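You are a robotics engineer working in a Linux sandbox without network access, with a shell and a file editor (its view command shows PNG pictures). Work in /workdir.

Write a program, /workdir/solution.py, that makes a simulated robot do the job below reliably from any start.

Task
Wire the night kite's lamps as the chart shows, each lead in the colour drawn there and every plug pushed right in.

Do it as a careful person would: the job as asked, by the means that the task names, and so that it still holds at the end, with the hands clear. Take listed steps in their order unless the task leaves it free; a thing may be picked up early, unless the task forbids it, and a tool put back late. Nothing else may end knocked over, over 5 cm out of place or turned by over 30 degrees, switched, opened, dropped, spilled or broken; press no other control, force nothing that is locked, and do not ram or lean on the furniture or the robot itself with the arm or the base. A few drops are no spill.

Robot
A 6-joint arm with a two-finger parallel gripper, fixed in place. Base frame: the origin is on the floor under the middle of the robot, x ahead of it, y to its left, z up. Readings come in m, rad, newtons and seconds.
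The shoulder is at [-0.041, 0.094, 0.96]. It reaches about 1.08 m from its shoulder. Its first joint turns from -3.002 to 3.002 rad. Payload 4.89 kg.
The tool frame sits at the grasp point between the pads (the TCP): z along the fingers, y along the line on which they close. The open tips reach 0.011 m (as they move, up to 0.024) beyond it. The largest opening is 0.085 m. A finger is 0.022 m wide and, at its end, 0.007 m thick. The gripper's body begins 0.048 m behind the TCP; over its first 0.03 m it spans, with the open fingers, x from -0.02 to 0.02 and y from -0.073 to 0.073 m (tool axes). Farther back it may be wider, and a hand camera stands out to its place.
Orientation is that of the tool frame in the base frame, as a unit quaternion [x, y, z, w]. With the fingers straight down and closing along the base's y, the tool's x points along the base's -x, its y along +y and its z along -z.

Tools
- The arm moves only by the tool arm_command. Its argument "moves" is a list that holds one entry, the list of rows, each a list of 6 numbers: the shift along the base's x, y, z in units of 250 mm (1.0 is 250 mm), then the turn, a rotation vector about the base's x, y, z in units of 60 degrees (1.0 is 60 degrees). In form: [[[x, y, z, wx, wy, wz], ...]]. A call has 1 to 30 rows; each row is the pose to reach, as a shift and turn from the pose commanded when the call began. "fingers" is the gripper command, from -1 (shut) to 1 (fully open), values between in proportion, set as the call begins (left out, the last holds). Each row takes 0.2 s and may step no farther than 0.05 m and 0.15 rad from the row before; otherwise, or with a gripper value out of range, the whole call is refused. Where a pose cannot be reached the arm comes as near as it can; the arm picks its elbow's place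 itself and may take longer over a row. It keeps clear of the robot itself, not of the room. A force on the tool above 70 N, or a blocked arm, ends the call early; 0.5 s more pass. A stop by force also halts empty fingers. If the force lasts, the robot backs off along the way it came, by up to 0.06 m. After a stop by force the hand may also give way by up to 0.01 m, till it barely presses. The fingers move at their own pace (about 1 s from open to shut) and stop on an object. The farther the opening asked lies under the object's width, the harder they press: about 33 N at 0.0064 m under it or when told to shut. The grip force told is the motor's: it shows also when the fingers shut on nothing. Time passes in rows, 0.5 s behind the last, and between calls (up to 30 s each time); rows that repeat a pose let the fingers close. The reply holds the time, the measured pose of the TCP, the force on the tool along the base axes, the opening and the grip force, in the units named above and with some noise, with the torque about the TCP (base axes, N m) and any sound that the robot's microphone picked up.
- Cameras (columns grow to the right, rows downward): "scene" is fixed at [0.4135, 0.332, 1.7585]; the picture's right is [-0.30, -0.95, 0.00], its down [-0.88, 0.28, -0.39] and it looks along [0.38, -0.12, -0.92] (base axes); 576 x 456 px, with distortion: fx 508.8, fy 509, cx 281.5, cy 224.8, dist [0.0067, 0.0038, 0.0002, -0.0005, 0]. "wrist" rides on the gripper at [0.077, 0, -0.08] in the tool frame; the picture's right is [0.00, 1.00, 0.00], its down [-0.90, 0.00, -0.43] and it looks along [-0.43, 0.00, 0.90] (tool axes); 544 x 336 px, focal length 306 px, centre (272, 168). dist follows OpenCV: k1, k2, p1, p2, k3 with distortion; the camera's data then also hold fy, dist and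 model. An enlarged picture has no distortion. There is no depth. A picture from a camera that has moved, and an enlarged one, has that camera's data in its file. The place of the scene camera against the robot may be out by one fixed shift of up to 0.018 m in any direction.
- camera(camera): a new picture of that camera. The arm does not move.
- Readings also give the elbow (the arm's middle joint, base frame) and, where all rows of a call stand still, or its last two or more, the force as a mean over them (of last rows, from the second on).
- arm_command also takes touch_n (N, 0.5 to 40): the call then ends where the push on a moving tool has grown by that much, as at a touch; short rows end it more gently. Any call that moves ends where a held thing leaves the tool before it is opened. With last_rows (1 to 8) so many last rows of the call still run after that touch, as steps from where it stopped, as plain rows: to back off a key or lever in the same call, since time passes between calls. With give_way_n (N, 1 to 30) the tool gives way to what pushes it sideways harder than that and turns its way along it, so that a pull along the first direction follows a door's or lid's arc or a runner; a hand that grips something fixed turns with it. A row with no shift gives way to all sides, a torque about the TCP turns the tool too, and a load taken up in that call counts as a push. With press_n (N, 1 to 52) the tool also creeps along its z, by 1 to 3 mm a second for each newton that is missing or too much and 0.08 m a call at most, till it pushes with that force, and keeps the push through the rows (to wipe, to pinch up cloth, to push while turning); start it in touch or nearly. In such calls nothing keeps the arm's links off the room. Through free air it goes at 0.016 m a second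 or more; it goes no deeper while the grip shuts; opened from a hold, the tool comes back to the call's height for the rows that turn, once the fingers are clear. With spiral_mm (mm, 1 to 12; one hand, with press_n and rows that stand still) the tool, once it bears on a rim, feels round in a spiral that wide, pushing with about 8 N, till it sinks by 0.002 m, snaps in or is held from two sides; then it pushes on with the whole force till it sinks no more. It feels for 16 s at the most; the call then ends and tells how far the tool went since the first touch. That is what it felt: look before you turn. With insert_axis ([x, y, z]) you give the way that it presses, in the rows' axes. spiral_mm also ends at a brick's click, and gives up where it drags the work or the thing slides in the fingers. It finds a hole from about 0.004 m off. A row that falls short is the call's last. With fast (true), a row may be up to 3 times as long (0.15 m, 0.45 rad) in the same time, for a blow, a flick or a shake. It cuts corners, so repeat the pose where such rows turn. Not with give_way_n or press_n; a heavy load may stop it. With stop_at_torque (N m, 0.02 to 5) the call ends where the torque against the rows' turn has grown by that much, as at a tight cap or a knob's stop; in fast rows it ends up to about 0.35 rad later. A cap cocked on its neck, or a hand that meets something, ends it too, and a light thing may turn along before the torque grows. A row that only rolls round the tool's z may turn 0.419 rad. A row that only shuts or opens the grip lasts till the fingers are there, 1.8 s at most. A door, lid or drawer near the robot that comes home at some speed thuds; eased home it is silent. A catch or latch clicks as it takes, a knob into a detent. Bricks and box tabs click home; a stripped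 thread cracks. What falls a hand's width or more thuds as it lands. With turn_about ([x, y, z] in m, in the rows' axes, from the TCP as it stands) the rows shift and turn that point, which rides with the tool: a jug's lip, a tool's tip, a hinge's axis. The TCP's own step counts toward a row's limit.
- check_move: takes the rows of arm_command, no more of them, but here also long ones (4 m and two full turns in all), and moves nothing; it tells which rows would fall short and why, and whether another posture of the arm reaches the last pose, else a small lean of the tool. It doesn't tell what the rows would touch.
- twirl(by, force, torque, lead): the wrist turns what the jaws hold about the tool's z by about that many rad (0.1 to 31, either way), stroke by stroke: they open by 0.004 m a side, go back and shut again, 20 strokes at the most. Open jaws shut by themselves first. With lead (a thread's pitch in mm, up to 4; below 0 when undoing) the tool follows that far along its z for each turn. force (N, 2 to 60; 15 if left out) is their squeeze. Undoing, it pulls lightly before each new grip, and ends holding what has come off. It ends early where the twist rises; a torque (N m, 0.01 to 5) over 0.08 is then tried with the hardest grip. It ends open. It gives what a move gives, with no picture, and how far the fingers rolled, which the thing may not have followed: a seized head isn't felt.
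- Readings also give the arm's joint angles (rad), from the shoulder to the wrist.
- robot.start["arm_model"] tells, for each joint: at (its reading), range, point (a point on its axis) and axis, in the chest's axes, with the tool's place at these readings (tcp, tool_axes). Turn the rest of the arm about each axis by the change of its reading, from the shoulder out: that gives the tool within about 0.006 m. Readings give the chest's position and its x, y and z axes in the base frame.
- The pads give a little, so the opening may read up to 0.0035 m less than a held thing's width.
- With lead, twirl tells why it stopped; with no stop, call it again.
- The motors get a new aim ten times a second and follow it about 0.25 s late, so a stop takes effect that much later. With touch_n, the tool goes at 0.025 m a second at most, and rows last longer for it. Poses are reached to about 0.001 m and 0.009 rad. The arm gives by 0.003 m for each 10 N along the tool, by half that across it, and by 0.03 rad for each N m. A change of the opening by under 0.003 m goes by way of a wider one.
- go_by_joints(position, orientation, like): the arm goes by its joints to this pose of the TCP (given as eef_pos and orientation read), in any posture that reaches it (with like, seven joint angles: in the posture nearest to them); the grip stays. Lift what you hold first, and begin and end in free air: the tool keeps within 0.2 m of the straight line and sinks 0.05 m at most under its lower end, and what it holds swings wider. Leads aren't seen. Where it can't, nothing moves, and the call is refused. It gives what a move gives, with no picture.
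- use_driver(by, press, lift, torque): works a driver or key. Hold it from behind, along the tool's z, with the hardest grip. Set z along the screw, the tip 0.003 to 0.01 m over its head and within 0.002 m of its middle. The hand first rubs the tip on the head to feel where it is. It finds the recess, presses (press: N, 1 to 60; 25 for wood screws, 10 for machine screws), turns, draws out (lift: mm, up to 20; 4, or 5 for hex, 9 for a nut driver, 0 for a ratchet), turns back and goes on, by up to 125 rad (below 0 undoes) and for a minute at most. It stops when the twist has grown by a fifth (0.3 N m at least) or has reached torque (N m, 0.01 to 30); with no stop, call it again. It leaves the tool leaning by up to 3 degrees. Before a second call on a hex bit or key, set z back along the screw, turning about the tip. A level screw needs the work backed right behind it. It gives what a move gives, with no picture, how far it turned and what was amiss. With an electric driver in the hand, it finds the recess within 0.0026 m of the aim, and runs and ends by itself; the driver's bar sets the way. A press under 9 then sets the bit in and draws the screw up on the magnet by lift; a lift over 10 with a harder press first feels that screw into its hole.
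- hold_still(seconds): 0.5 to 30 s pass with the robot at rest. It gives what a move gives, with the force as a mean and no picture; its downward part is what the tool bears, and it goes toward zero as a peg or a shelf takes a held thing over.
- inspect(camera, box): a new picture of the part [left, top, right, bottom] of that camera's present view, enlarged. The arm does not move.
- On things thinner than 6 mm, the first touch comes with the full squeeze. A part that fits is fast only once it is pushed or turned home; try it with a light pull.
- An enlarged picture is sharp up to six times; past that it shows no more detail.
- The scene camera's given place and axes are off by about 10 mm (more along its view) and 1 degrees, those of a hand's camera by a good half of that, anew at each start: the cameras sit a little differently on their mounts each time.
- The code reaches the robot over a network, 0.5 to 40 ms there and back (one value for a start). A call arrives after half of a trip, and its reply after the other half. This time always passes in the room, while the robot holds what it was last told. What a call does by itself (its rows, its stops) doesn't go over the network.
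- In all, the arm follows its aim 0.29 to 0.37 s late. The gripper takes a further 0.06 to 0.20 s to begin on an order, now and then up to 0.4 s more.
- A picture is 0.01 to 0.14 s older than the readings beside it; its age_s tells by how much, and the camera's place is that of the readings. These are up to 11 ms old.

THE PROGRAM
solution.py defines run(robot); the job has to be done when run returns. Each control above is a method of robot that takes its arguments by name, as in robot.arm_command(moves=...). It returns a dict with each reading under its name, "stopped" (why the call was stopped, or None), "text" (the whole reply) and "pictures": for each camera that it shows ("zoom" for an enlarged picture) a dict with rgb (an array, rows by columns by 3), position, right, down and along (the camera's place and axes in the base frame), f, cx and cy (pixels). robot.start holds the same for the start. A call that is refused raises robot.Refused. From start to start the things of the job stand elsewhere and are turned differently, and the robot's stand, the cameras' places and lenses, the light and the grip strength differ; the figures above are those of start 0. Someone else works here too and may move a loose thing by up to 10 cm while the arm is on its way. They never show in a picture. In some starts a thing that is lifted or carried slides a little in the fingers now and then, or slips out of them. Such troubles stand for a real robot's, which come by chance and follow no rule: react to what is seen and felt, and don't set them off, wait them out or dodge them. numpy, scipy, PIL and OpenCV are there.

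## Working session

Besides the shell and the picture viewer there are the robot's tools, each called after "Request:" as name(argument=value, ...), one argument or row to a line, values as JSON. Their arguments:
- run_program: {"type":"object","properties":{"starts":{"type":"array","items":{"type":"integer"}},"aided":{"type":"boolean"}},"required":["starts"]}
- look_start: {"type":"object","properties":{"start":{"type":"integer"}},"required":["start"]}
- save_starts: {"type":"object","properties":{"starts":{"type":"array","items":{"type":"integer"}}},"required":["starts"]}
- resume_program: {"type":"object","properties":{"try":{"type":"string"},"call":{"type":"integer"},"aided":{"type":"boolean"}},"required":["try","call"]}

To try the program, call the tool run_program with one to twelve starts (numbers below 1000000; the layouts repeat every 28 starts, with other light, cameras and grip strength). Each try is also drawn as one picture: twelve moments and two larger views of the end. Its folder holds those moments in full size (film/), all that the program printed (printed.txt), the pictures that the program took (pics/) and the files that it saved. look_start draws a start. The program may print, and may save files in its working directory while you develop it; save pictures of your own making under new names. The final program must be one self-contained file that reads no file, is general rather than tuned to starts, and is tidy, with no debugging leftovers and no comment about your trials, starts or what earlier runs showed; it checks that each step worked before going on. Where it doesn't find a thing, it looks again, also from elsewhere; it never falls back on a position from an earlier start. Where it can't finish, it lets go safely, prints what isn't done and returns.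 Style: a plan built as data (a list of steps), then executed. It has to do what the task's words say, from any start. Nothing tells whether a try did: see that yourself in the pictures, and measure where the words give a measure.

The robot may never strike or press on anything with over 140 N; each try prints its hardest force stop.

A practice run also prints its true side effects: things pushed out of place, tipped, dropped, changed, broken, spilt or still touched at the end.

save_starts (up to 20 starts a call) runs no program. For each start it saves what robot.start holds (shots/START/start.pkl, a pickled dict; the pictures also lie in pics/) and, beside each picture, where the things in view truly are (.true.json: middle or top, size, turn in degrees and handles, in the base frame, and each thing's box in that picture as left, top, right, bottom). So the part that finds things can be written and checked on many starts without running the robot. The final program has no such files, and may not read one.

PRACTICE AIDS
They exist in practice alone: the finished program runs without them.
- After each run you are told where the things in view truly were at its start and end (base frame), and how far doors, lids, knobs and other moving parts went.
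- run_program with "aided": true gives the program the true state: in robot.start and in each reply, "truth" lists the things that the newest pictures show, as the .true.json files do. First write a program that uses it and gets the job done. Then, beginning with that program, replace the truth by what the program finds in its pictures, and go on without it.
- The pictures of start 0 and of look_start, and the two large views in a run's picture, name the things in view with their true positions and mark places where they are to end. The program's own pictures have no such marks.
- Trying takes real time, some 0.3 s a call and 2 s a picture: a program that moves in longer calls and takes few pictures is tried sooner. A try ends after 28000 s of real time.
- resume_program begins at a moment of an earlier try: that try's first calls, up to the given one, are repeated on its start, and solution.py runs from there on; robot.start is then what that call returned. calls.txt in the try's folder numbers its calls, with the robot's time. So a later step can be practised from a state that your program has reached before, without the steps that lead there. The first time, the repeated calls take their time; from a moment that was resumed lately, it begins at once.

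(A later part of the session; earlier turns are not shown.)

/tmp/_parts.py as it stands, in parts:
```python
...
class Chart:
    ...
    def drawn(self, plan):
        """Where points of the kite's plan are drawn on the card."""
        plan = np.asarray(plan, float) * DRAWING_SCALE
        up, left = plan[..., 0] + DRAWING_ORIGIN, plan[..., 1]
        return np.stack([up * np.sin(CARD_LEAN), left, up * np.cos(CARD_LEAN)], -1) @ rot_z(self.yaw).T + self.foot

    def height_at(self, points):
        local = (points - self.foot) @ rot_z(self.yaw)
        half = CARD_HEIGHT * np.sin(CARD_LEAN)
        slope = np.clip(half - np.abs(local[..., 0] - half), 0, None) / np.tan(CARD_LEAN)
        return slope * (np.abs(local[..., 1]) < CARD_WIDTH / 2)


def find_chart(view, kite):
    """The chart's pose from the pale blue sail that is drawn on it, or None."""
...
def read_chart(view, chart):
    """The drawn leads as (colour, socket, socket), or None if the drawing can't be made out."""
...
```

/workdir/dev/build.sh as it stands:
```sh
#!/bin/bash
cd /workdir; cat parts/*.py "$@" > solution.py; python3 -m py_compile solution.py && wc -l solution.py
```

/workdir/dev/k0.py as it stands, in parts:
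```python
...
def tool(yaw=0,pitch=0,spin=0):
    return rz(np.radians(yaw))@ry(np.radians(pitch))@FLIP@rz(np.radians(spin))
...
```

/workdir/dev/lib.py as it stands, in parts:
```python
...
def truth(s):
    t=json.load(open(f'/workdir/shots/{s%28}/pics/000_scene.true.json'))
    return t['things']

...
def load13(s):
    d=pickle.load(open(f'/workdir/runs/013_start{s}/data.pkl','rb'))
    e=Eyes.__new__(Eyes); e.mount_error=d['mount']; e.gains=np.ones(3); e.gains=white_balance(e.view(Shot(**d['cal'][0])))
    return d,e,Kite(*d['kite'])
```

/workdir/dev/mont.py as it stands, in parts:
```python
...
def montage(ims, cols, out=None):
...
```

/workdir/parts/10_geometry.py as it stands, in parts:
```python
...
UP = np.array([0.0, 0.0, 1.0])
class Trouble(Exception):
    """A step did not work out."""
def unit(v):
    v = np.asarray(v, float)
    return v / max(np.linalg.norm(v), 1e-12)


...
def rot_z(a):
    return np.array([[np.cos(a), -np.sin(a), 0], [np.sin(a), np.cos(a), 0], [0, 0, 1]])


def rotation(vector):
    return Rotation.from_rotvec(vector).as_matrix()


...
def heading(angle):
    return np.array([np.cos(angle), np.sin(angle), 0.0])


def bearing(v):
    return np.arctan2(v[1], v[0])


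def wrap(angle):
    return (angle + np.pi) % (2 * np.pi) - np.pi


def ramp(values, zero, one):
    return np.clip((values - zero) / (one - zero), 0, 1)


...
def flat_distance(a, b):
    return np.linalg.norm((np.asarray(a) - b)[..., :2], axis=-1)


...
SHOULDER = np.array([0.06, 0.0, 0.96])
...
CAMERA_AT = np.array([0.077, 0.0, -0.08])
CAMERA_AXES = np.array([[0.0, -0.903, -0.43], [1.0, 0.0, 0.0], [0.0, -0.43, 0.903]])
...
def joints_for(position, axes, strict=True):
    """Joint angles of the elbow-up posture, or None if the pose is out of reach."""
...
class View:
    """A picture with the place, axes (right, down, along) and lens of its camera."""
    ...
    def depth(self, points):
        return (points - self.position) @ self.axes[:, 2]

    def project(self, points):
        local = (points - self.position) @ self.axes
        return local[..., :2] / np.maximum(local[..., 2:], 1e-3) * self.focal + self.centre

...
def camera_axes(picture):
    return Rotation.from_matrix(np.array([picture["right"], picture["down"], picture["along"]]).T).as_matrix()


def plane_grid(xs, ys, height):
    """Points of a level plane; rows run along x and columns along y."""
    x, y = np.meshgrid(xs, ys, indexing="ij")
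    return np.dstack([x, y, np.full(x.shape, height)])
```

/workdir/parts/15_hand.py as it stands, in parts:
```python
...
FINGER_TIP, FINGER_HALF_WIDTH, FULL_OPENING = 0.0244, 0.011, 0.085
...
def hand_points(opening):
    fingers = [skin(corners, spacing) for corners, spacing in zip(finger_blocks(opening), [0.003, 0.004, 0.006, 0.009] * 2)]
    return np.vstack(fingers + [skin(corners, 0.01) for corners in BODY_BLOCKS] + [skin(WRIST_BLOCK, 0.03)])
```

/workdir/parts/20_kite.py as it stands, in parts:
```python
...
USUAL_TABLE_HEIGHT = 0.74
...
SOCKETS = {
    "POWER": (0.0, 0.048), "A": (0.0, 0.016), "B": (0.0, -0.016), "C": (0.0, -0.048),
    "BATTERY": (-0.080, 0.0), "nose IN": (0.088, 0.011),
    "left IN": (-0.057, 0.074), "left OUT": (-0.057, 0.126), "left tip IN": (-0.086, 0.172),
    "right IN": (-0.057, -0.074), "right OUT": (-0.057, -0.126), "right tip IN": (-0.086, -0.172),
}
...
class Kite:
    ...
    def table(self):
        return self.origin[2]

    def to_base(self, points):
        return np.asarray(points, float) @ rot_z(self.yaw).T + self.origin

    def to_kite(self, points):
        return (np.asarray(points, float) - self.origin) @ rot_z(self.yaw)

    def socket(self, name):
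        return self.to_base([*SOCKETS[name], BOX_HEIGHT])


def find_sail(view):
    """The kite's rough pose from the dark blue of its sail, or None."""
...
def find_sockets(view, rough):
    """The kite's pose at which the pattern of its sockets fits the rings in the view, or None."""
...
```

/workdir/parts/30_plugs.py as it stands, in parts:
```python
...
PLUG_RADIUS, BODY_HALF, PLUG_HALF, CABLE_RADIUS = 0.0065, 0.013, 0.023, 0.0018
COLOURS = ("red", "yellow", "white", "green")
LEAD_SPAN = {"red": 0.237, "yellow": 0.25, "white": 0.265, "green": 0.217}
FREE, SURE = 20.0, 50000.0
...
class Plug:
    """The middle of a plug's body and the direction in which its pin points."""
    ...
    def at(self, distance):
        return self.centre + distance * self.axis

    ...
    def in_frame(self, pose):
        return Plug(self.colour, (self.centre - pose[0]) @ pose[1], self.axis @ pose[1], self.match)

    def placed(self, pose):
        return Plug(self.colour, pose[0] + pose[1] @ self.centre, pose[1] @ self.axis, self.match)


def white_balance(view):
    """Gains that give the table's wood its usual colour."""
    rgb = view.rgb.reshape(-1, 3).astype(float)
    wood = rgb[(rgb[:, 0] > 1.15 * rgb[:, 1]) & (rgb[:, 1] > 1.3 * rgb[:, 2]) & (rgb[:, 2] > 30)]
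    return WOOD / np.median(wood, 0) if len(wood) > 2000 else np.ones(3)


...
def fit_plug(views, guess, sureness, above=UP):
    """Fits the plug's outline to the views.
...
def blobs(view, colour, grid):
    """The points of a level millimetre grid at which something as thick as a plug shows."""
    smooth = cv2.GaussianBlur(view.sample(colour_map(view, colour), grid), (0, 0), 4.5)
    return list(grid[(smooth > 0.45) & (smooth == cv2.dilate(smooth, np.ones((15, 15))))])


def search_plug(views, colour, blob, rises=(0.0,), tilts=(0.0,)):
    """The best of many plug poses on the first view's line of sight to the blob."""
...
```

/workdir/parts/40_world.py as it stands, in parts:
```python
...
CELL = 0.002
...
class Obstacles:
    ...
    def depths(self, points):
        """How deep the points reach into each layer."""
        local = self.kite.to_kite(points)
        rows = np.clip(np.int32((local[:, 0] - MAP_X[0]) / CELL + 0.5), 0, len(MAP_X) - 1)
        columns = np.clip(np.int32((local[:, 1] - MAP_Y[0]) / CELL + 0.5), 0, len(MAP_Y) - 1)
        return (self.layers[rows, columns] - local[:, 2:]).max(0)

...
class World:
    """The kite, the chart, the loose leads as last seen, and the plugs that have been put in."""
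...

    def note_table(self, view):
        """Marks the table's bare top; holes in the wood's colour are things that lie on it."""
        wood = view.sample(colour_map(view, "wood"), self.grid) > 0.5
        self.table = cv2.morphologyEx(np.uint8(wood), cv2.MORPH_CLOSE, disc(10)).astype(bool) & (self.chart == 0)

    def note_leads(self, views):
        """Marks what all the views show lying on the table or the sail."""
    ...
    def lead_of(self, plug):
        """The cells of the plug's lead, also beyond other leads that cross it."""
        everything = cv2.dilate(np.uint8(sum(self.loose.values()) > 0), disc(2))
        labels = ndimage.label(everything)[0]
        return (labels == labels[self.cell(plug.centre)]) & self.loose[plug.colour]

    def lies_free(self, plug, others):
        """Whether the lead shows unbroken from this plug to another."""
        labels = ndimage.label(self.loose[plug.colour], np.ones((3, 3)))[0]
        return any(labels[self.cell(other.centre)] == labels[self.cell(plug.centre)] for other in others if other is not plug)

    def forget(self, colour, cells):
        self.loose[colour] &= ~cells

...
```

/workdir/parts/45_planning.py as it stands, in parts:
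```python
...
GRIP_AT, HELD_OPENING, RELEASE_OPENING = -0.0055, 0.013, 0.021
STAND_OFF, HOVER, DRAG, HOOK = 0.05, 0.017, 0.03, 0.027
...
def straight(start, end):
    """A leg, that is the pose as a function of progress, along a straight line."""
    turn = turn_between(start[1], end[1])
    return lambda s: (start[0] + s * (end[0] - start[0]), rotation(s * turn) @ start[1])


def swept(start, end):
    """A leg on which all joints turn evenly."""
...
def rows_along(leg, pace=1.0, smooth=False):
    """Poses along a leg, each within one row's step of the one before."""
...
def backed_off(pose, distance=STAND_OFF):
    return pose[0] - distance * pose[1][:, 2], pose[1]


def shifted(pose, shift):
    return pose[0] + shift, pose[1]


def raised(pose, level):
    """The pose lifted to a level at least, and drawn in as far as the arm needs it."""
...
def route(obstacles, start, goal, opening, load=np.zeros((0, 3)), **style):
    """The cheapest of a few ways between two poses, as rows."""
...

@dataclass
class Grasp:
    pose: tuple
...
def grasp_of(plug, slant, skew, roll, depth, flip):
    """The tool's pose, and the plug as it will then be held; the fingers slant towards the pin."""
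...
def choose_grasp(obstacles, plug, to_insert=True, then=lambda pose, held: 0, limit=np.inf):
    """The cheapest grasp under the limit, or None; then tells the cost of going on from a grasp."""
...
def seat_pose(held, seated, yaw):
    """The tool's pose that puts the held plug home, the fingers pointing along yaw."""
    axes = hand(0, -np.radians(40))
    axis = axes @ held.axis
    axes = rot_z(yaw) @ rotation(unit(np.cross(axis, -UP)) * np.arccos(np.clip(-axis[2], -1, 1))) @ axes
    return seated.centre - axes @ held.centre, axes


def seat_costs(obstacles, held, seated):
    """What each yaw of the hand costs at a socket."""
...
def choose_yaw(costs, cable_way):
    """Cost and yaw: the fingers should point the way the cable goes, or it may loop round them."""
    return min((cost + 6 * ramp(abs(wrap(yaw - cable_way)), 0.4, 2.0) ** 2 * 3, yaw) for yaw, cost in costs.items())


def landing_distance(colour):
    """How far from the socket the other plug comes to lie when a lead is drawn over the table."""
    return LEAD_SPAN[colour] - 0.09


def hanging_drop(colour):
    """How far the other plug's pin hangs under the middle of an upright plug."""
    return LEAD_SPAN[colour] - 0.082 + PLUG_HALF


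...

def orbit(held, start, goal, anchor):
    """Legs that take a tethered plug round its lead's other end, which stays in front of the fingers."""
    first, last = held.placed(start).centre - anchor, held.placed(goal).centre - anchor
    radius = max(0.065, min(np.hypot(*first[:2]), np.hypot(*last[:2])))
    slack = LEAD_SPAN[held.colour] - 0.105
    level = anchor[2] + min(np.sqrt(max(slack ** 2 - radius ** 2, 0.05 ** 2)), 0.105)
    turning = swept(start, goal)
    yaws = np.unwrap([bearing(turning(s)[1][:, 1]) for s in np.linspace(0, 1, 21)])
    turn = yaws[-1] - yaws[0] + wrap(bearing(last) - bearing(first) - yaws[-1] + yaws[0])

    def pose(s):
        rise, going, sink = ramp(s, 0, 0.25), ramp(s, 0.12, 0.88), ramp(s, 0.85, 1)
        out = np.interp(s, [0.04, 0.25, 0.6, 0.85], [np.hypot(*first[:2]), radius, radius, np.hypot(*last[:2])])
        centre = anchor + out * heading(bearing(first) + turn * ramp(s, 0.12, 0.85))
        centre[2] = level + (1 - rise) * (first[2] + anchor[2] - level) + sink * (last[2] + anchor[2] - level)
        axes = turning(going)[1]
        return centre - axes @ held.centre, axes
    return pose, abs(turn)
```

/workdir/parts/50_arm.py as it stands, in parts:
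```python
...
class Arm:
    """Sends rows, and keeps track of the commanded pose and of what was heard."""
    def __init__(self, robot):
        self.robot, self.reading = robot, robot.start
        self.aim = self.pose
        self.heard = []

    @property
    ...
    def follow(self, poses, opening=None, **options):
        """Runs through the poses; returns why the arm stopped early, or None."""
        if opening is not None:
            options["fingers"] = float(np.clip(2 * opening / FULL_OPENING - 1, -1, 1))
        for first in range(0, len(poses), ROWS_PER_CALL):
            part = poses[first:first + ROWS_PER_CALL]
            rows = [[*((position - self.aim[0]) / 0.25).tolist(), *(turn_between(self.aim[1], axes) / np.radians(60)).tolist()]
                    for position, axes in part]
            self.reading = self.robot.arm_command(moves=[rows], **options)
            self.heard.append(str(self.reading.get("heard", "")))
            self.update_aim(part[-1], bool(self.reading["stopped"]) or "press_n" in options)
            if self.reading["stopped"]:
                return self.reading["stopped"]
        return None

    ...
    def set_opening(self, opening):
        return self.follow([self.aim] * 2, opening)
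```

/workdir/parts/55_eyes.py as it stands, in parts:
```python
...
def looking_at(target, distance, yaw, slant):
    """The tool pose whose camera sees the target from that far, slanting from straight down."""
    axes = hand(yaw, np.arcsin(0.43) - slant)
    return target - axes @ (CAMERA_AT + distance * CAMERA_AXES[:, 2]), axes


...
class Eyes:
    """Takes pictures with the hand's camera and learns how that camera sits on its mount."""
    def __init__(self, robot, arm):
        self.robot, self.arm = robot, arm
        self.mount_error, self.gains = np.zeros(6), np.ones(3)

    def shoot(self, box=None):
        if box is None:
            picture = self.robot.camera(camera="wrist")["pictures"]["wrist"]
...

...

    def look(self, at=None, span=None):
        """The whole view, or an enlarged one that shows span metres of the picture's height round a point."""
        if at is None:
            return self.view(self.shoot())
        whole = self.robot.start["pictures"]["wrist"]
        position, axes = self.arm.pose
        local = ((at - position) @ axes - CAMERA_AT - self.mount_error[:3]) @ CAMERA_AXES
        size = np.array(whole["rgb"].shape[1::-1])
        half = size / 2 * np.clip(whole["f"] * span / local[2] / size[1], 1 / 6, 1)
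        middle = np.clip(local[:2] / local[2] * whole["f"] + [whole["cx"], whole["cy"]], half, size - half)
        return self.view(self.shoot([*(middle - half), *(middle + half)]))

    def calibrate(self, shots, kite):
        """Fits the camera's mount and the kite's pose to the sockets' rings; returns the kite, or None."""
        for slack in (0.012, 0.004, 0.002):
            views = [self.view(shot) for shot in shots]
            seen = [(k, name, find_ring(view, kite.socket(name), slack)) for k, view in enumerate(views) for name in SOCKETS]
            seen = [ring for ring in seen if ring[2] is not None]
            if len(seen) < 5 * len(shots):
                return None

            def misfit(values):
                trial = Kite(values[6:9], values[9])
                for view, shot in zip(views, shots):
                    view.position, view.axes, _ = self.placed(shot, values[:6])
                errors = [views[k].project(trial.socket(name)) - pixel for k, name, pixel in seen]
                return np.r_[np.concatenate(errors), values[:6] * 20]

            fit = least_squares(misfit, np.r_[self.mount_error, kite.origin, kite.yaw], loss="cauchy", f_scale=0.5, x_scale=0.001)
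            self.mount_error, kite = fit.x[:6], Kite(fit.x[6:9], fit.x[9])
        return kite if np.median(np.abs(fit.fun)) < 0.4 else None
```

```bash
cd /workdir && python3 - <<'E'
p='/workdir/parts/45_planning.py'; s=open(p).read()
a=s.index('def hanging_drop'); b=s.index('def orbit')
s=s[:a]+'''def hanging_tip(held, axes):
    """From the held plug's middle to the pin of the other one, when the lead hangs free."""
    axis = axes @ held.axis
    lean = heading(bearing(-axis - 0.3 * axes[:, 0]))
    return HOOK * lean - PLUG_HALF * axis * [1, 1, 0] - (LEAD_SPAN[held.colour] - 0.007 - 0.052 * max(-axis[2], 0)) * UP


def hanging_points(held, axes):
    tip = axes @ held.centre + hanging_tip(held, axes)
    return np.array([tip + rise * UP + 0.015 * heading(a) for rise in (0, 0.05, 0.1) for a in (0, 2.1, 4.2)])


def strip_costs(world):
    """A function that tells what speaks against drawing a plug along a strip of the table."""
    rooms = [cv2.distanceTransform(np.uint8(cells), cv2.DIST_L2, 3) * CELL
             for cells in (world.table & (world.fittings == 0), sum(world.loose.values()) == 0)]

    def cost(start, end):
        room, free = (apart[world.cell(np.linspace(start, end, 24))] for apart in rooms)
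        return (30 * ramp(room, 0.012, 0).mean() + 3 * ramp(room.min(), 0.03, 0.005)
                + 14 * ramp(free, 0.03, 0.005).mean() + 4 * ramp(free.min(), 0.02, 0.005))
    return cost


def drape(obstacles, held, goal, way):
    """Rows that set a hanging lead down and draw it to the goal, so that it trails the given way; None if blocked."""
    offset = goal[1] @ held.centre
    touch = goal[0] + offset + (landing_distance(held.colour) + PLUG_HALF + DRAG) * heading(way)
    top = np.r_[touch[:2], obstacles.kite.table] - hanging_tip(held, goal[1]) - offset
    points = np.vstack([hand_points(HELD_OPENING), [held.at(s) for s in (0.013, 0.023)]]) @ goal[1].T
    line = np.linspace(top, goal[0], 17)
    lifts = np.array([max(obstacles.depths(position + points)[2], 0) for position in line])
    line[:, 2] = np.maximum.accumulate((line[:, 2] + np.maximum(lifts, np.r_[0, lifts[:-1]]))[::-1])[::-1]
    rows = [(position, goal[1]) for position in [line[0] + rise * UP for rise in (0.03, 0.022, 0.011)] + list(line)]
    rows += rows_along(straight(rows[-1], goal), 0.3)
    return rows if lifts.max() < 0.07 and all(joints_for(*row) is not None for row in rows) else None


'''+s[b:]
s+='''

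def finish(obstacles, world, anchor, socket, pose, held, costs):
    """Cost, yaw and rows for taking a tethered plug from its grasp to just over its socket."""
    seated, anchor = world.seated(socket, held.colour), world.seated(anchor, held.colour).centre
    cost, yaw = choose_yaw(costs, bearing(anchor - seated.centre))
    leg, turn = orbit(held, pose, shifted(seat_pose(held, seated, yaw), HOVER * UP), anchor)
    rows = rows_along(leg, 0.7, smooth=True)
    rows_cost = max(obstacles.cost(row, HELD_OPENING) for row in rows[3:-3]) if all(joints_for(*row) is not None for row in rows) else np.inf
    return cost + turn + min(rows_cost, 4) / 2 if np.isfinite(rows_cost) else np.inf, yaw, rows


@dataclass
class Layout:
    """Which socket gets the first plug, at which yaw of the hand, and which way the lead is to trail."""
    first: str
    second: str
    yaw: float
    way: float
    cost: float


def choose_layout(world, held, ends):
    colour, strip_cost, before, options = held.colour, strip_costs(world), world.obstacles(), []
    for first, second in (ends, ends[::-1]):
        after, seated = world.obstacles(also_plugged=[first]), world.seated(first, colour)
        first_costs = seat_costs(before, held, seated)
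        second_costs = seat_costs(after, held, world.seated(second, colour))
        least = choose_yaw(second_costs, bearing(seated.centre - world.kite.socket(second)))[0]
        for way in np.radians(np.arange(-180, 180, 7.5)):
            spot = np.r_[seated.centre[:2], world.kite.table + PLUG_RADIUS] + landing_distance(colour) * heading(way)
            lying = Plug(colour, spot, heading(way))
            cost, yaw = choose_yaw(first_costs, way)
            cost += strip_cost(lying.at(-0.03), lying.at(PLUG_HALF + DRAG))
            options.append((cost + least, Layout(first, second, yaw, way, cost), lying, after, second_costs))
    best, limit = None, 80
    for bound, layout, lying, after, second_costs in sorted(options, key=lambda option: option[0]):
        if bound >= limit - 1:
            break
        goal = shifted(seat_pose(held, world.seated(layout.first, colour), layout.yaw), HOVER * UP)
        rows = drape(before, held, goal, layout.way)
        if rows is None or not np.isfinite(before.cost(rows[0], HELD_OPENING, hanging_points(held, goal[1]))):
            continue
        layout.cost += 60 * (rows[16][0][2] - goal[0][2] - 0.03)
        grasp = choose_grasp(after, lying, limit=min(limit - layout.cost - bound + layout.cost, 14))
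        if grasp:
            layout.cost += grasp.cost + finish(after, world, layout.first, layout.second, grasp.pose, grasp.held, second_costs)[0]
            if layout.cost < limit:
                best, limit = layout, layout.cost
    return best


def choose_strip(world, grasp):
    """Rows that lay a lead out on a free strip of the table, where its trailing plug is easy to take; or None."""
    held, strip_cost, obstacles, options = grasp.held, strip_costs(world), world.obstacles(), []
    lying = held.placed(grasp.pose)
    for x, y, off in product(np.arange(-0.13, 0.12, 0.03), np.arange(-0.54, 0.55, 0.03), np.radians(np.arange(-45, 46, 15))):
        end = world.kite.to_base([x, y, PLUG_RADIUS + 0.003])
        way = bearing(end - SHOULDER) + off
        cost = strip_cost(end - 0.03 * heading(way), end + (LEAD_SPAN[held.colour] + 0.02) * heading(way))
        options.append((cost + abs(abs(off) - 0.4) + 2 * flat_distance(end, lying.centre), tuple(end), way))
    for _, end, way in sorted(options)[:120]:
        trailing = Plug(held.colour, end + (LEAD_SPAN[held.colour] - 0.02) * heading(way) - 0.003 * UP, heading(way))
        for turn in np.radians([0, 30, -30, 60, -60]):
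            axes = rot_z(way + np.pi + turn - bearing(lying.axis)) @ grasp.pose[1]
            goal = np.array(end) - axes @ held.centre, axes
            rows = drape(obstacles, held, goal, way, LEAD_SPAN[held.colour] - 0.03) if obstacles.cost(goal, 0.03) < 3 else None
            if rows and np.isfinite(obstacles.cost(rows[0], HELD_OPENING, hanging_points(held, axes))):
                if choose_grasp(obstacles, trailing, limit=3):
                    return rows
                break
    return None
'''
s=s.replace("def drape(obstacles, held, goal, way):","def drape(obstacles, held, goal, way, distance):").replace("(landing_distance(held.colour) + PLUG_HALF + DRAG) * heading(way)\n    top","(distance + PLUG_HALF + DRAG) * heading(way)\n    top")
s=s.replace("rows = drape(before, held, goal, layout.way)","rows = drape(before, held, goal, layout.way, landing_distance(colour))")
s=s.replace("min(limit - layout.cost - bound + layout.cost, 14)","min(limit - bound, 14)")
open(p,'w').write(s)

p='/workdir/parts/55_eyes.py'; s=open(p).read()
a=s.index('    def look(self'); b=s.index('    def calibrate')
s=s[:a]+'''    def look(self, at, span):
        """An enlarged view that shows span metres of the picture's height round a point."""
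        position, axes = self.arm.pose
        local = ((at - position) @ axes - CAMERA_AT - self.mount_error[:3]) @ CAMERA_AXES
        half = self.lens.size / 2 * np.clip(self.lens.focal[0] * span / local[2] / self.lens.size[1], 1 / 6, 1)
        middle = np.clip(local[:2] / local[2] * self.lens.focal + self.lens.centre, half, self.lens.size - half)
        return self.view(self.shoot([*(middle - half), *(middle + half)]))

    def look_wide(self):
        """The whole view at twice the size, put together from four enlarged ones."""
        width, height = self.lens.size // 2
        shots = [[self.shoot([x, y, x + width, y + height]) for x in (0, width)] for y in (0, height)]
        rgb = np.vstack([np.hstack([shot.picture["rgb"] for shot in row]) for row in shots])
        return self.view(Shot({**shots[0][0].picture, "rgb": rgb}, shots[0][0].tcp, shots[0][0].opening))

'''+s[b:]
s=s.replace("        self.mount_error, self.gains = np.zeros(6), np.ones(3)\n","        self.mount_error, self.gains = np.zeros(6), np.ones(3)\n        self.lens = self.view(self.shoot())\n")
s=s.replace('''@dataclass
class Shot''','''def viewpoints(obstacles, target, distance, opening, yaws=range(-150, 181, 30), slants=(10, 25, 40, 55)):
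    """Free poses from which the camera sees the target, each with its cost."""
    poses = [looking_at(target, distance, *np.radians(angles)) for angles in product(yaws, slants)]
    return [(cost, pose) for pose in poses if (cost := obstacles.cost(pose, opening)) < 4]


def effort(start, end):
    return np.abs(joints_for(*end, strict=False) - joints_for(*start, strict=False)).max()


def stereo_pair(obstacles, plug, start, opening):
    """Two poses that see a plug from either side of its length."""
    normal, options = plug.normal(), []
    for cost, pose in viewpoints(obstacles, plug.centre, 0.25, opening):
        back = -pose[1] @ CAMERA_AXES[:, 2]
        around = np.arctan2(back @ np.cross(plug.axis, normal), back @ normal)
        options.append((cost + 4 * ramp(abs(back @ plug.axis), 0.4, 0.9) + 2 * ramp(back[2], 0.8, 0.5), around, pose))
    if not options:
        raise Trouble("the camera can't be brought to a plug")
    joints = [joints_for(*option[2]) for option in options]
    costs = {(i, j): a[0] + b[0] + 10 * ramp(abs(a[1] - b[1]), 0.9, 0) + np.abs(joints[i] - joints[j]).max() / 3
             for (i, a), (j, b) in product(enumerate(options), repeat=2)}
    return sorted((options[k][2] for k in min(costs, key=costs.get)), key=lambda pose: effort(start, pose))


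@dataclass
class Shot''')
open(p,'w').write(s)

p='/workdir/parts/50_arm.py'; s=open(p).read()
s=s.replace("        self.heard = []\n","        self.heard = \"\"\n").replace('self.heard.append(str(self.reading.get("heard", "")))','self.heard += str(self.reading.get("heard", ""))')
s=s.replace('''        if opening is not None:
            options''','''        self.heard = ""
        if opening is not None:
            options''')
open(p,'w').write(s)
E
cat > parts/60_worker.py <<'E'


# ---------------------------------------------------------------- the skills

class Worker:
    def __init__(self, robot):
        self.robot = robot
        self.arm = Arm(robot)
        self.eyes = Eyes(robot, self.arm)
        self.world, self.held = None, None
        self.lying, self.trailing = [], {}

    # Moving

    def move(self, rows, opening=None, **options):
        stopped = self.arm.follow(rows, opening, **options)
        if self.held and self.arm.opening < 0.008:
            self.held = None
            raise Trouble("the plug slipped out of the fingers")
        if stopped:
            raise Trouble(f"the arm stopped: {stopped}")

    def travel(self, goal, opening=None, rest=2, load=np.zeros((0, 3)), **style):
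        if self.world is None:
            rows = rows_along(swept(self.arm.aim, goal))
        else:
            rows = route(self.world.obstacles(), self.arm.aim, goal, max(self.arm.opening, opening or 0), load, **style)
        self.move(rows + [goal] * rest, opening)

    def view_from_afar(self, target, distance, slants, yaw=0.0, opening=None):
        """Takes the camera to the first pose within reach; tells whether there was one."""
        for slant in slants:
            pose = looking_at(target, distance, yaw, np.radians(slant))
            if joints_for(*pose) is not None:
                self.travel(pose, opening)
                return True
        return False

    # Finding things

    def find_kite(self):
        scene = self.robot.camera(camera="scene")["pictures"]["scene"]
        rough = find_sail(View(scene, scene["position"], camera_axes(scene)))
        around = [np.array([0, 0, USUAL_TABLE_HEIGHT]) + 0.7 * heading(a) for a in np.radians([20, -25, 65, 0, 45])]
        for target in ([rough.origin] if rough else []) + around:
            if self.view_from_afar(target, 0.5, range(15, 50, 5), opening=FULL_OPENING):
                rough = find_sail(self.eyes.view(self.eyes.shoot()))
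                kite = rough and self.measure_kite(rough)
                if kite:
                    self.world = World(kite)
                    return
        raise Trouble("the kite was not found")

    def measure_kite(self, rough):
        if not self.view_from_afar(rough.to_base([0, 0, 0.02]), 0.33, range(10, 40, 5), rough.yaw):
            return None
        shots = [self.eyes.shoot()]
        view = self.eyes.view(shots[0])
        self.eyes.gains = white_balance(view)
        kite = find_sockets(view, find_sail(view) or rough)
        if kite is None:
            return None
        for distance, yaw, slant in [(0.26, 70, 25), (0.24, 0, 45), (0.26, -70, 25), (0.2, 0, 10)]:
            if self.view_from_afar(kite.to_base([-0.03, 0, 0.02]), distance, [slant, slant + 10], kite.yaw + np.radians(yaw)):
                shots.append(self.eyes.shoot())
        return self.eyes.calibrate(shots, kite)

    def study_chart(self):
        kite = self.world.kite
        for side, distance in [(0, 0.5), (0, 0.42), (0.15, 0.55), (-0.15, 0.55)]:
            if self.view_from_afar(kite.to_base([0.27, side, 0.17]), distance, (62, 55, 48), kite.yaw):
                chart = find_chart(self.eyes.view(self.eyes.shoot()), kite)
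                leads = chart and read_chart(self.eyes.look(chart.drawn([-0.01, 0]), 0.27), chart)
                if leads:
                    self.world.chart = np.float32(chart.height_at(self.world.grid))
                    return leads
        raise Trouble("the chart could not be read")

    def survey(self, aside=0.0):
        """Looks over the whole table and notes the loose leads and their plugs."""
        world = self.world
        if not self.view_from_afar(world.kite.to_base([0.07, aside, 0]), 0.62, range(10, 50, 5), world.kite.yaw, opening=0):
            raise Trouble("the table can't be looked over")
        view = self.eyes.look_wide()
        world.note_table(view)
        world.note_leads([view])
        grid = world.kite.to_base(plane_grid(np.arange(-0.25, 0.42, 0.001), np.arange(-0.66, 0.66, 0.001), PLUG_RADIUS))
        found = [search_plug([view], colour, blob) for colour in COLOURS for blob in blobs(view, colour, grid)
                 if world.loose[colour][world.cell(blob)]]
        self.lying = distinct([fit_plug([view], plug, (FREE, FREE, SURE, FREE, SURE)) for plug in found if plug.match > 0.55])

    def look_closely(self, rough, radius):
        """The loose plug of that colour near a rough place, measured from two sides, and the views."""
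        world, views = self.world, []
        for pose in stereo_pair(world.obstacles(), rough, self.arm.aim, 0.025):
            self.travel(pose, 0.025)
            views.append(self.eyes.look(rough.centre, 0.08 + 1.3 * radius))
        world.note_leads(views)
        offsets, found = np.arange(-radius - 0.03, radius + 0.03, 0.001), []
        grid = np.r_[rough.centre[:2], world.kite.table + PLUG_RADIUS] + plane_grid(offsets, offsets, 0)
        for order in (views, views[::-1]):
            for blob in blobs(order[0], rough.colour, grid):
                plug = search_plug(order, rough.colour, blob, np.arange(0, 0.06, 0.003), np.radians([0, 25, -25, -50, -75]))
                if plug.match > 0.55 and world.may_lie(plug) and all(np.linalg.norm(plug.centre - p.centre) > 0.01 for p in found):
                    found.append(fit_plug(views, plug, [FREE] * 5))
        found = [plug for plug in distinct(found) if world.may_lie(plug) and flat_distance(plug.centre, rough.centre) < radius]
        if not found:
            raise Trouble(f"the {rough.colour} plug is not where it was expected")
        return self.settled(views, min(found, key=lambda plug: flat_distance(plug.centre, rough.centre))), views

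    def settled(self, views, plug):
        """A plug that seems to lie flat on the bare table is fitted again as lying so."""
        level = self.world.kite.table + PLUG_RADIUS
        if plug.centre[2] - level > 0.0015 or abs(plug.axis[2]) > 0.12 or self.world.fittings[self.world.cell(plug.centre)] > 0:
            return plug
        return fit_plug(views, Plug(plug.colour, np.r_[plug.centre[:2], level], heading(bearing(plug.axis))), (FREE, FREE, SURE, FREE, SURE))

    # Handling a plug

    def pick(self, plug, grasp):
        """Takes a last look from close by, and grasps the plug if it has stayed where it was."""
        self.travel(backed_off(grasp.pose), grasp.opening)
        again = fit_plug([self.eyes.look(plug.centre, 0.07)], plug, (FREE, FREE, SURE, FREE, SURE))
        shift = again.centre - plug.centre
        if again.match < 0.6 or np.linalg.norm(shift) > 0.004 or again.axis @ plug.axis < 0.98:
            raise Trouble(f"the {plug.colour} plug has moved")
        pose = shifted(grasp.pose, shift)
        self.arm.follow(rows_along(straight(self.arm.aim, backed_off(pose, 0.015)), 0.4))
        self.arm.follow(rows_along(straight(self.arm.aim, pose), 0.1) + [pose], touch_n=6)
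        if np.linalg.norm(self.arm.pose[0] - pose[0]) > 0.0035:
            raise Trouble("the fingers met something on their way to a plug")
        self.arm.set_opening(0)
        if not 0.0105 < self.arm.opening < 0.0142:
            raise Trouble(f"the fingers shut to {self.arm.opening * 1000:.1f} mm, which is no plug alone")
        held = grasp.held.placed(pose).in_frame(self.arm.pose)
        self.held = Plug(plug.colour, held.centre * [1, 0, 1], unit(held.axis * [1, 0, 1]))

    def check_grip(self):
        """Measures how the plug sits between the fingers."""
        view = self.eyes.look(self.held.placed(self.arm.pose).centre, 0.065)
        view.position, view.axes = (view.position - view.tool[0]) @ view.tool[1], view.tool[1].T @ view.axes
        plug = fit_plug([view], self.held, (FREE, SURE, 1000, SURE, 1000), above=np.cross([0, 1, 0], self.held.axis))
        if plug.match < 0.6:
            raise Trouble("the plug can't be made out between the fingers")
        self.held = Plug(plug.colour, self.held.at((plug.centre - self.held.centre) @ self.held.axis), self.held.axis)

    def hoist(self):
        """Lifts the held plug till its lead hangs free."""
        start, level = self.arm.aim, self.world.kite.table + LEAD_SPAN[self.held.colour] + 0.08
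        clear = raised(start, start[0][2] + 0.04)
        upright = rotation(unit(np.cross(start[1][:, 2], -UP)) * np.arccos(-start[1][2, 2])) @ start[1]
        goal = raised((start[0], upright), level)
        self.move(rows_along(straight(start, clear), 0.3) + rows_along(swept(clear, goal), 0.7, smooth=True))

    def lay(self, rows):
        """Carries the hanging lead to the first of the rows, and lays it out along them."""
        self.travel(rows[0], rest=4, load=hanging_points(self.held, rows[0][1]), pace=0.8, smooth=True)
        self.move(rows[1:] + rows[-1:])

    def push_home(self, socket, yaw):
        """Pushes the held plug into the socket under it, till it snaps."""
        seated = self.world.seated(socket, self.held.colour)
        self.check_grip()
        pose = seat_pose(self.held, seated, yaw)
        self.arm.follow([shifted(pose, rise * UP) for rise in np.arange(HOVER - 0.002, -0.0125, -0.002)], touch_n=16)
        if "snap" not in self.arm.heard:
            self.arm.follow([self.arm.aim] * 3, press_n=18, spiral_mm=4, insert_axis=[0, 0, -1])
        if "snap" not in self.arm.heard:
            raise Trouble(f"the plug did not go into {socket}")
        self.world.plugged[socket] = self.held.colour

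    def let_go(self, opening=RELEASE_OPENING):
        self.held = None
        self.arm.set_opening(opening)
        self.arm.follow(rows_along(straight(self.arm.aim, backed_off(self.arm.aim, 0.06)), 0.3))

    # Wiring

    def take_lead(self, colour):
        """Picks up a loose lead by a plug, laying it out within reach first if need be."""
        for _ in range(3):
            self.survey()
            plugs = [plug for plug in self.lying if plug.colour == colour]
            if not plugs:
                raise Trouble(f"no loose {colour} lead was found")
            options = []
            for plug in plugs:
                obstacles = self.world.obstacles(plug)
                grasp = choose_grasp(obstacles, plug, limit=14)
                spare = grasp or choose_grasp(obstacles, plug, to_insert=False, limit=20)
                if spare:
                    options.append((spare.cost + 15 * (grasp is None) + 20 * (not self.world.lies_free(plug, plugs)), plug))
            if not options:
                raise Trouble(f"no {colour} plug can be grasped")
            plug, _ = self.look_closely(min(options, key=lambda option: option[0])[1], 0.025)
            obstacles = self.world.obstacles(plug)
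            grasp = choose_grasp(obstacles, plug, limit=14)
            self.world.forget(colour, self.world.lead_of(plug))
            if grasp:
                return plug, grasp
            grasp = choose_grasp(obstacles, plug, to_insert=False, limit=20)
            rows = grasp and choose_strip(self.world, grasp)
            if not rows:
                raise Trouble(f"the {colour} lead can't be brought within reach")
            self.pick(plug, grasp)
            self.hoist()
            self.lay(rows)
            self.let_go(0.03)
        raise Trouble(f"the {colour} lead did not come to lie within reach")

    def plug_first_end(self, colour, ends):
        plug, grasp = self.take_lead(colour)
        layout = choose_layout(self.world, grasp.held, ends)
        if layout is None:
            raise Trouble(f"there is no room to lay the {colour} lead down")
        self.pick(plug, grasp)
        self.hoist()
        self.check_grip()
        seated = self.world.seated(layout.first, colour)
        goal = shifted(seat_pose(self.held, seated, layout.yaw), HOVER * UP)
        self.lay(drape(self.world.obstacles(), self.held, goal, layout.way, landing_distance(colour)))
        self.push_home(layout.first, layout.yaw)
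        self.let_go()
        spot = np.r_[seated.centre[:2], self.world.kite.table + PLUG_RADIUS] + landing_distance(colour) * heading(layout.way)
        self.trailing[layout.first] = Plug(colour, spot, heading(layout.way))

    def plug_second_end(self, colour, anchor, socket):
        world = self.world
        plug, _ = self.look_closely(self.trailing[anchor], 0.07)
        obstacles = world.obstacles(plug)
        usual = grasp_of(plug, np.radians(40), 0, 0, 0.0053, 1)[1]
        costs = seat_costs(obstacles, usual, world.seated(socket, colour))
        grasp = choose_grasp(obstacles, plug, limit=40, then=lambda pose, held: finish(obstacles, world, anchor, socket, pose, held, costs)[0])
        if grasp is None:
            raise Trouble(f"the {colour} lead's second plug can't be grasped")
        self.pick(plug, grasp)
        world.forget(colour, world.lead_of(plug))
        costs = seat_costs(obstacles, self.held, world.seated(socket, colour))
        _, yaw, rows = finish(obstacles, world, anchor, socket, self.arm.aim, self.held, costs)
        self.move(rows + rows[-1:])
        self.push_home(socket, yaw)
        world.arches.add((anchor, socket))
        self.let_go()

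    def wire(self, colour, *ends):
        if not any(end in self.world.plugged for end in ends):
            self.plug_first_end(colour, ends)
        self.plug_second_end(colour, *sorted(ends, key=lambda end: end not in self.world.plugged))
E
python3 - <<'E'
p='/workdir/parts/30_plugs.py'; s=open(p).read()
s+='''

def distinct(plugs):
    """The plugs that fit well, each only once."""
    kept = []
    for plug in sorted(plugs, key=lambda plug: -plug.match):
        if plug.match > 0.6 and all(np.linalg.norm(plug.centre - other.centre) > 0.011 for other in kept):
            kept.append(plug)
    return kept
'''
open(p,'w').write(s)
p='/workdir/parts/40_world.py'; s=open(p).read()
s=s.replace('''    def note_table(''','''    def may_lie(self, plug):
        """Whether a loose plug could be there: not within the kite's fittings, the chart or a plug that is in."""
        cell = self.cell(plug.centre)
        return (plug.centre[2] - self.kite.table > max(self.fittings[cell], self.chart[cell]) + 0.003
                and all(flat_distance(plug.centre, self.kite.socket(socket)) > 0.009 for socket in self.plugged))

    def note_table(''')
open(p,'w').write(s)
E
cat > dev/d7.py <<'E'
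exec(open('/workdir/dev/lib.py').read())
def setup(s):
    d,e,k=load13(s); k=e.calibrate([Shot(**x) for x in d['cal']],k)
    w=Worker.__new__(Worker); w.world=World(k); w.eyes=e
    w.world.chart=np.float32(find_chart(e.view(Shot(**d['chart'][0])),k).height_at(w.world.grid))
    sh=[Shot(**x) for x in d['survey']]
    v=e.view(Shot({**sh[0].picture,'rgb':np.vstack([np.hstack([x.picture['rgb'] for x in r]) for r in (sh[:2],sh[2:])])},sh[0].tcp,sh[0].opening))
    w.view_from_afar=lambda *a,**k:True; e.look_wide=lambda:v
    t=time.time(); w.survey(); print(s,'survey',round(time.time()-t,2),[(p.colour[0],round(p.match,2),int(w.world.lies_free(p,w.lying))) for p in w.lying])
    return w
def worldpic(W,plugs=()):
    im=np.zeros(W.fittings.shape+(3,),np.uint8); im[W.table]=(60,100,140); im[W.fittings>0]=(120,40,30); im[W.fittings>.005]=90; im[W.chart>0]=170
    for c,col in zip(COLOURS,[(0,0,255),(0,255,255),(255,255,255),(0,200,0)]): im[W.loose[c]]=col
    for p in plugs: cv2.line(im,tuple(int(x) for x in W.cell(p.centre)[::-1]),tuple(int(x) for x in W.cell(p.at(.03))[::-1]),(255,0,255),1)
    return im[::-1,::-1].copy()
if __name__=='__main__':
    ims=[]
    for s in (11,13,20,25):
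        w=setup(s); W=w.world; ims.append(worldpic(W,w.lying))
        t=time.time(); gs=[choose_grasp(W.obstacles(p),p,limit=14) for p in w.lying]; print(' grasp',round(time.time()-t,2),[g and round(g.cost,1) for g in gs])
        g=[g for g in gs if g][0]
        for c,*ends in [('red', 'POWER', 'BATTERY'), ('white', 'B', 'right IN'),('yellow', 'C', 'nose IN'), ('white', 'A', 'left IN'), ('green', 'right OUT', 'right tip IN'), ('green', 'left OUT', 'left tip IN')]:
            g.held.colour=c; t=time.time(); L=choose_layout(W,g.held,ends)
            print('  ',c,L and (L.first,round(np.degrees(L.yaw)),round(np.degrees(L.way)),round(L.cost,1)),round(time.time()-t,1))
            for x in ends: W.plugged[x]=c
            W.arches.add(tuple(ends))
    montage(ims,2,'v/a.png')
E
python3 dev/d7.py
```

```text
11 survey 2.16 [('w', np.float64(0.84), 1), ('w', np.float64(0.84), 1), ('w', np.float64(0.83), 1), ('w', np.float64(0.83), 1), ('y', np.float64(0.82), 1), ('g', np.float64(0.82), 1), ('g', np.float64(0.81), 0), ('g', np.float64(0.81), 0), ('y', np.float64(0.81), 1), ('r', np.float64(0.81), 1), ('g', np.float64(0.81), 1), ('r', np.float64(0.8), 1)]
 grasp 1.09 [np.float64(0.7), np.float64(0.7), np.float64(0.9), np.float64(0.9), np.float64(7.0), np.float64(0.0), None, None, np.float64(6.6), np.float64(0.0), np.float64(0.7), np.float64(0.9)]
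   red ('POWER', 10, 38, np.float64(6.2)) 1.6
   white ('B', -30, -53, np.float64(5.8)) 1.2
   yellow ('nose IN', -90, -82, np.float64(5.5)) 1.0
   white ('A', 0, 38, np.float64(11.4)) 2.2
   green ('right tip IN', -30, -7, np.float64(10.9)) 2.8
   green ('left OUT', 90, 75, np.float64(11.3)) 1.8
13 survey 2.8 [('r', np.float64(0.83), 1), ('y', np.float64(0.83), 1), ('y', np.float64(0.83), 1), ('w', np.float64(0.82), 1), ('w', np.float64(0.81), 1), ('w', np.float64(0.81), 1), ('w', np.float64(0.81), 1), ('g', np.float64(0.81), 1), ('g', np.float64(0.81), 1), ('r', np.float64(0.81), 1), ('g', np.float64(0.81), 1), ('g', np.float64(0.8), 1)]
 grasp 1.14 [np.float64(0.9), None, None, np.float64(0.7), np.float64(0.9), None, None, np.float64(3.8), np.float64(7.8), np.float64(0.7), np.float64(2.7), np.float64(0.7)]
   red ('POWER', 0, 22, np.float64(7.7)) 1.1
   white ('B', -10, -38, np.float64(5.6)) 1.1
   yellow ('nose IN', -90, -68, np.float64(6.5)) 1.3
   white ('A', 0, -38, np.float64(13.7)) 3.3
   green ('right OUT', -90, -90, np.float64(13.3)) 2.6
   green ('left tip IN', 30, 7, np.float64(11.3)) 1.9
20 survey 2.75 [('y', np.float64(0.85), 1), ('y', np.float64(0.84), 1), ('g', np.float64(0.82), 1), ('g', np.float64(0.82), 1), ('g', np.float64(0.81), 1), ('w', np.float64(0.81), 1), ('r', np.float64(0.81), 1), ('g', np.float64(0.8), 1), ('r', np.float64(0.8), 1), ('w', np.float64(0.8), 1), ('w', np.float64(0.79), 1), ('w', np.float64(0.78), 1)]
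 grasp 1.0 [np.float64(3.9), np.float64(8.8), np.float64(10.5), None, np.float64(1.5), np.float64(0.0), np.float64(0.0), np.float64(0.7), np.float64(0.7), np.float64(0.7), None, None]
   red ('POWER', 10, 30, np.float64(11.1)) 0.9
   white ('B', -20, -45, np.float64(5.6)) 0.8
   yellow ('nose IN', -90, -82, np.float64(6.1)) 1.1
   white ('A', 0, -38, np.float64(13.6)) 2.5
   green ('right tip IN', -60, -90, np.float64(13.7)) 2.3
   green ('left OUT', 90, 82, np.float64(11.5)) 2.6
25 survey 2.3 [('y', np.float64(0.84), 1), ('y', np.float64(0.83), 1), ('g', np.float64(0.83), 1), ('g', np.float64(0.81), 1), ('g', np.float64(0.8), 1), ('g', np.float64(0.8), 1), ('w', np.float64(0.8), 1), ('w', np.float64(0.79), 1), ('w', np.float64(0.79), 1), ('w', np.float64(0.79), 1), ('r', np.float64(0.79), 1), ('r', np.float64(0.78), 1)]
 grasp 1.02 [None, None, np.float64(3.7), np.float64(0.0), np.float64(0.7), np.float64(7.4), np.float64(0.0), np.float64(0.6), np.float64(4.2), np.float64(0.7), np.float64(2.8), np.float64(5.4)]
   red ('POWER', 60, 82, np.float64(6.3)) 0.9
   white ('B', -20, -45, np.float64(5.6)) 1.1
   yellow ('nose IN', -90, -82, np.float64(5.5)) 1.4
   white ('A', 90, 82, np.float64(12.6)) 2.4
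   green ('right OUT', 20, -30, np.float64(10.7)) 2.7
   green ('left tip IN', 30, 7, np.float64(14.1)) 2.2
```

View /workdir/v/a.png

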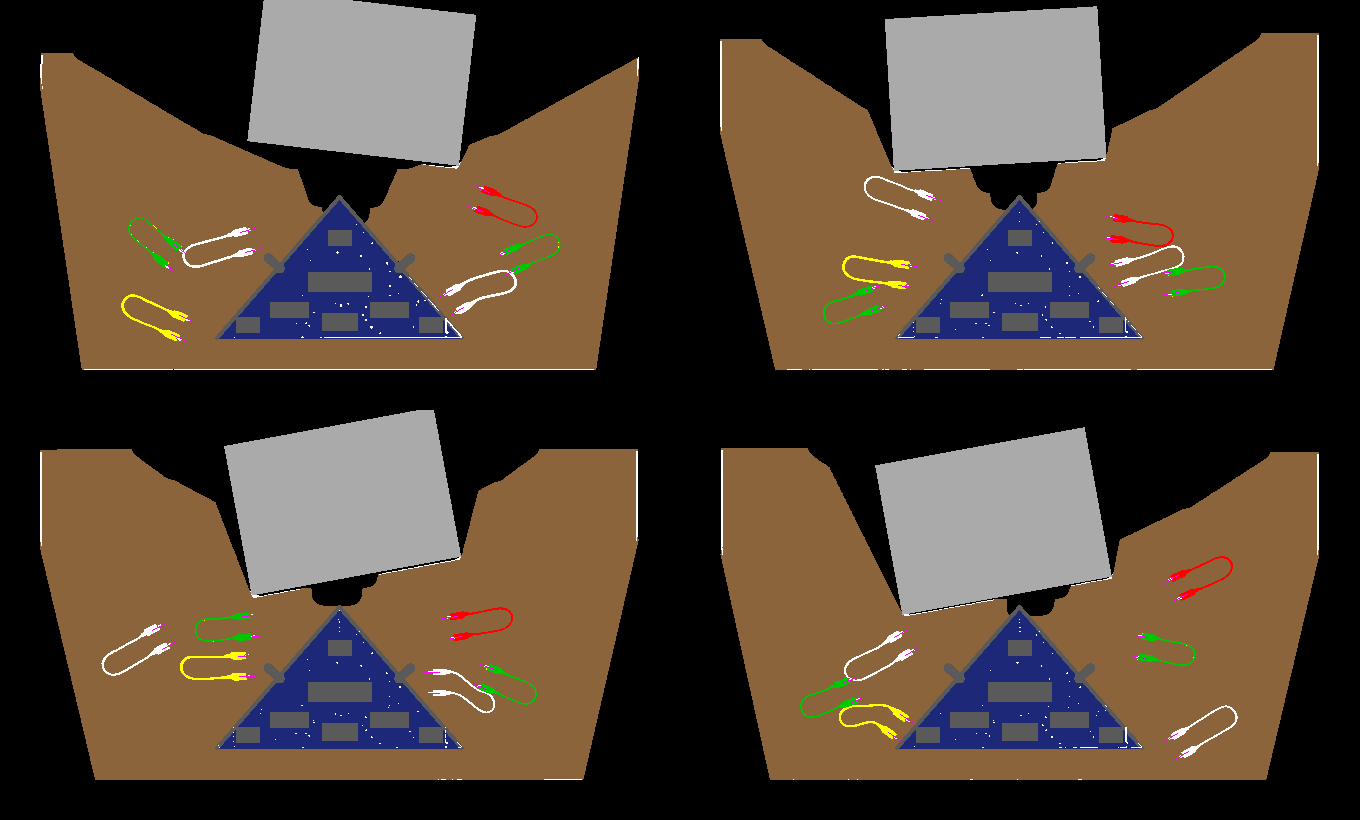

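```bash
cd /workdir && cat > parts/70_plan.py <<'E'


# ---------------------------------------------------------------- the plan

def make_plan(leads):
    def rank(lead):
        middle = np.mean([SOCKETS[end] for end in lead[1:]], 0)
        return round(abs(middle[1]), 1) > 0, middle[0] > 0, middle[1]
    return sorted(leads, key=rank)


def run(robot):
    worker = Worker(robot)
    worker.find_kite()
    for lead in make_plan(worker.study_chart()):
        worker.wire(*lead)
E
cat > dev/debug.py <<'E'


# ======== DEV ONLY
import pickle, time, traceback
np.set_printoptions(precision=4, suppress=True, linewidth=170)
_L = open("log.txt", "w")
def log(*a): print(*a, file=_L, flush=True)
def mm(v): return "[" + " ".join(f"{1000 * x:.1f}" for x in np.atleast_1d(v)) + "]"
class _Spy:
    def __init__(s, r): s.r, s.start, s.n, s.truth, s.t, s.np, s.W = r, r.start, 0, [], 0, 0, None
    def __getattr__(s, name):
        f = getattr(s.r, name)
        if not callable(f): return f
        def g(**k):
            out = f(**k); s.n += 1
            if out.get("pictures"):
                s.np += 1; s.truth = out.get("truth") or []
                if isinstance(s.truth, dict): s.truth = s.truth.get("things", [])
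            if "time" in out: s.t = out["time"]
            if name == "arm_command" and (out.get("heard") or out["stopped"]):
                log(f"      #{s.n} heard={out.get('heard')} stop={str(out['stopped'])[:60]} F={out['contact_force']} w={out['gripper_width']}", out["text"][-300:] if "press_n" in k else "")
            return out
        return g
    def true(s, plug):
        c = [np.array(t["centre"]) for t in s.truth if t["name"] == plug.colour + " plug"]
        c = min(c, key=lambda p: np.linalg.norm(p - plug.centre), default=None)
        return "err " + mm(plug.centre - c) if c is not None and np.linalg.norm(c - plug.centre) < 0.03 else "err ?"
    def snap(s, tag):
        if not SNAPS: return
        sc = s.start["pictures"]["scene"]; v = View(sc, sc["position"], camera_axes(sc)); k = s.W.world.kite
        p = v.project(k.to_base([0.02, 0, 0.03])); h = v.focal[0] * 0.25 / v.depth(k.origin)
        box = [max(p[0] - 1.26 * h, 0), max(p[1] - h, 0), min(p[0] + 1.26 * h, v.size[0]), min(p[1] + h, v.size[1])]
        im = s.inspect(camera="scene", box=[int(b) for b in box])["pictures"]["zoom"]["rgb"]
        cv2.imwrite(f"snap_{s.n:03d}_{tag}.jpg", im[..., ::-1])
SNAPS = True
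def _pl(W, p): return f"{p.colour} {mm(W.world.kite.to_kite(p.centre))} az{np.degrees(bearing(p.axis)):.0f} el{np.degrees(np.arcsin(p.axis[2])):.0f} m{p.match:.2f}"
def _gr(g):
    h = g.held
    return f"grasp phi{np.degrees(np.arctan2(h.axis[0], h.axis[2])):.0f} yaw{np.degrees(bearing(-g.pose[1][:, 0])):.0f} open{g.opening * 1000:.0f} cost{g.cost:.1f}"
def _wrap(name, before=None, after=None):
    f = getattr(Worker, name)
    def g(W, *a, **k):
        t0 = time.time(); W.robot.W = W
        if before: log(f"#{W.robot.n} p{W.robot.np} t{W.robot.t:.0f} {name}", before(W, *a, **k))
        try: out = f(W, *a, **k)
        except Trouble as e:
            if not getattr(e, "told", 0): e.told = 1; log(f"!! #{W.robot.n} p{W.robot.np} {name}: {e}"); print(f"!! #{W.robot.n} {name}: {e}"); W.world and W.robot.snap("trouble")
            raise
        if after:
            r = after(W, out, *a, **k)
            if r: log(f"   #{W.robot.n} p{W.robot.np} {name} ->", r)
        return out
    setattr(Worker, name, g)
_fit = fit_plug; GRIPS = []
def fit_plug(views, guess, sureness, above=UP):
    out = _fit(views, guess, sureness, above)
    if above is not UP:
        free = _fit(views, guess, (FREE, SURE, FREE, SURE, FREE), above); n = guess.normal(above); d = free.centre - guess.centre
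        log(f"      grip free: along {mm(d @ guess.axis)} normal {mm(d @ n)} tilt {np.degrees(free.axis @ n):.1f} m{free.match:.2f}")
        GRIPS.append((dict(vars(views[0]), cache={}), vars(guess)))
    return out
_cl = choose_layout
def choose_layout(*a):
    L = _cl(*a); log("   layout", L and f"{L.first} yaw{np.degrees(L.yaw):.0f} way{np.degrees(L.way):.0f} cost{L.cost:.1f}"); return L
_wrap("wire", lambda W, *a: a)
_wrap("find_kite", None, lambda W, o: f"{W.world.kite} {mm(W.eyes.mount_error)}")
_wrap("study_chart")
_wrap("survey", None, lambda W, o, *a: " ".join(p.colour[0] + mm(W.world.kite.to_kite(p.centre)[:2]) for p in W.lying))
_wrap("look_closely", None, lambda W, o, r, rad: f"{_pl(W, o[0])} {W.robot.true(o[0])} from rough {mm(o[0].centre - r.centre)} along {mm((o[0].centre - r.centre) @ r.axis)} daz{np.degrees(wrap(bearing(o[0].axis) - bearing(r.axis))):.0f}")
_wrap("pick", None, lambda W, o, p, g: f"{_gr(g)} w{W.arm.opening} held-plan {mm(W.held.centre - g.held.centre)}")
_wrap("check_grip", None, lambda W, o: W.robot.true(W.held.placed(W.arm.pose)))
_wrap("hoist"); _wrap("lay", None, lambda W, o, *a: W.robot.snap("laid"))
_wrap("push_home", None, lambda W, o, s, y: f"{s} yaw{np.degrees(y):.0f} off {mm(W.held.placed(W.arm.pose).centre - W.world.seated(s, '').centre)}")
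_wrap("let_go", None, lambda W, o, *a: W.robot.snap("letgo"))
for _n in ("plug_first_end", "plug_second_end", "take_lead"): _wrap(_n)
_run = run
def run(robot):
    spy = _Spy(robot); t0 = time.time()
    try: _run(spy)
    except Exception: log(traceback.format_exc()); print(traceback.format_exc()[-400:])
    pickle.dump(GRIPS, open("grips.pkl", "wb"))
    print("real", round(time.time() - t0), "plugged", len(spy.W.world.plugged))
E
dev/build.sh dev/debug.py
```

```text
1453 solution.py
```

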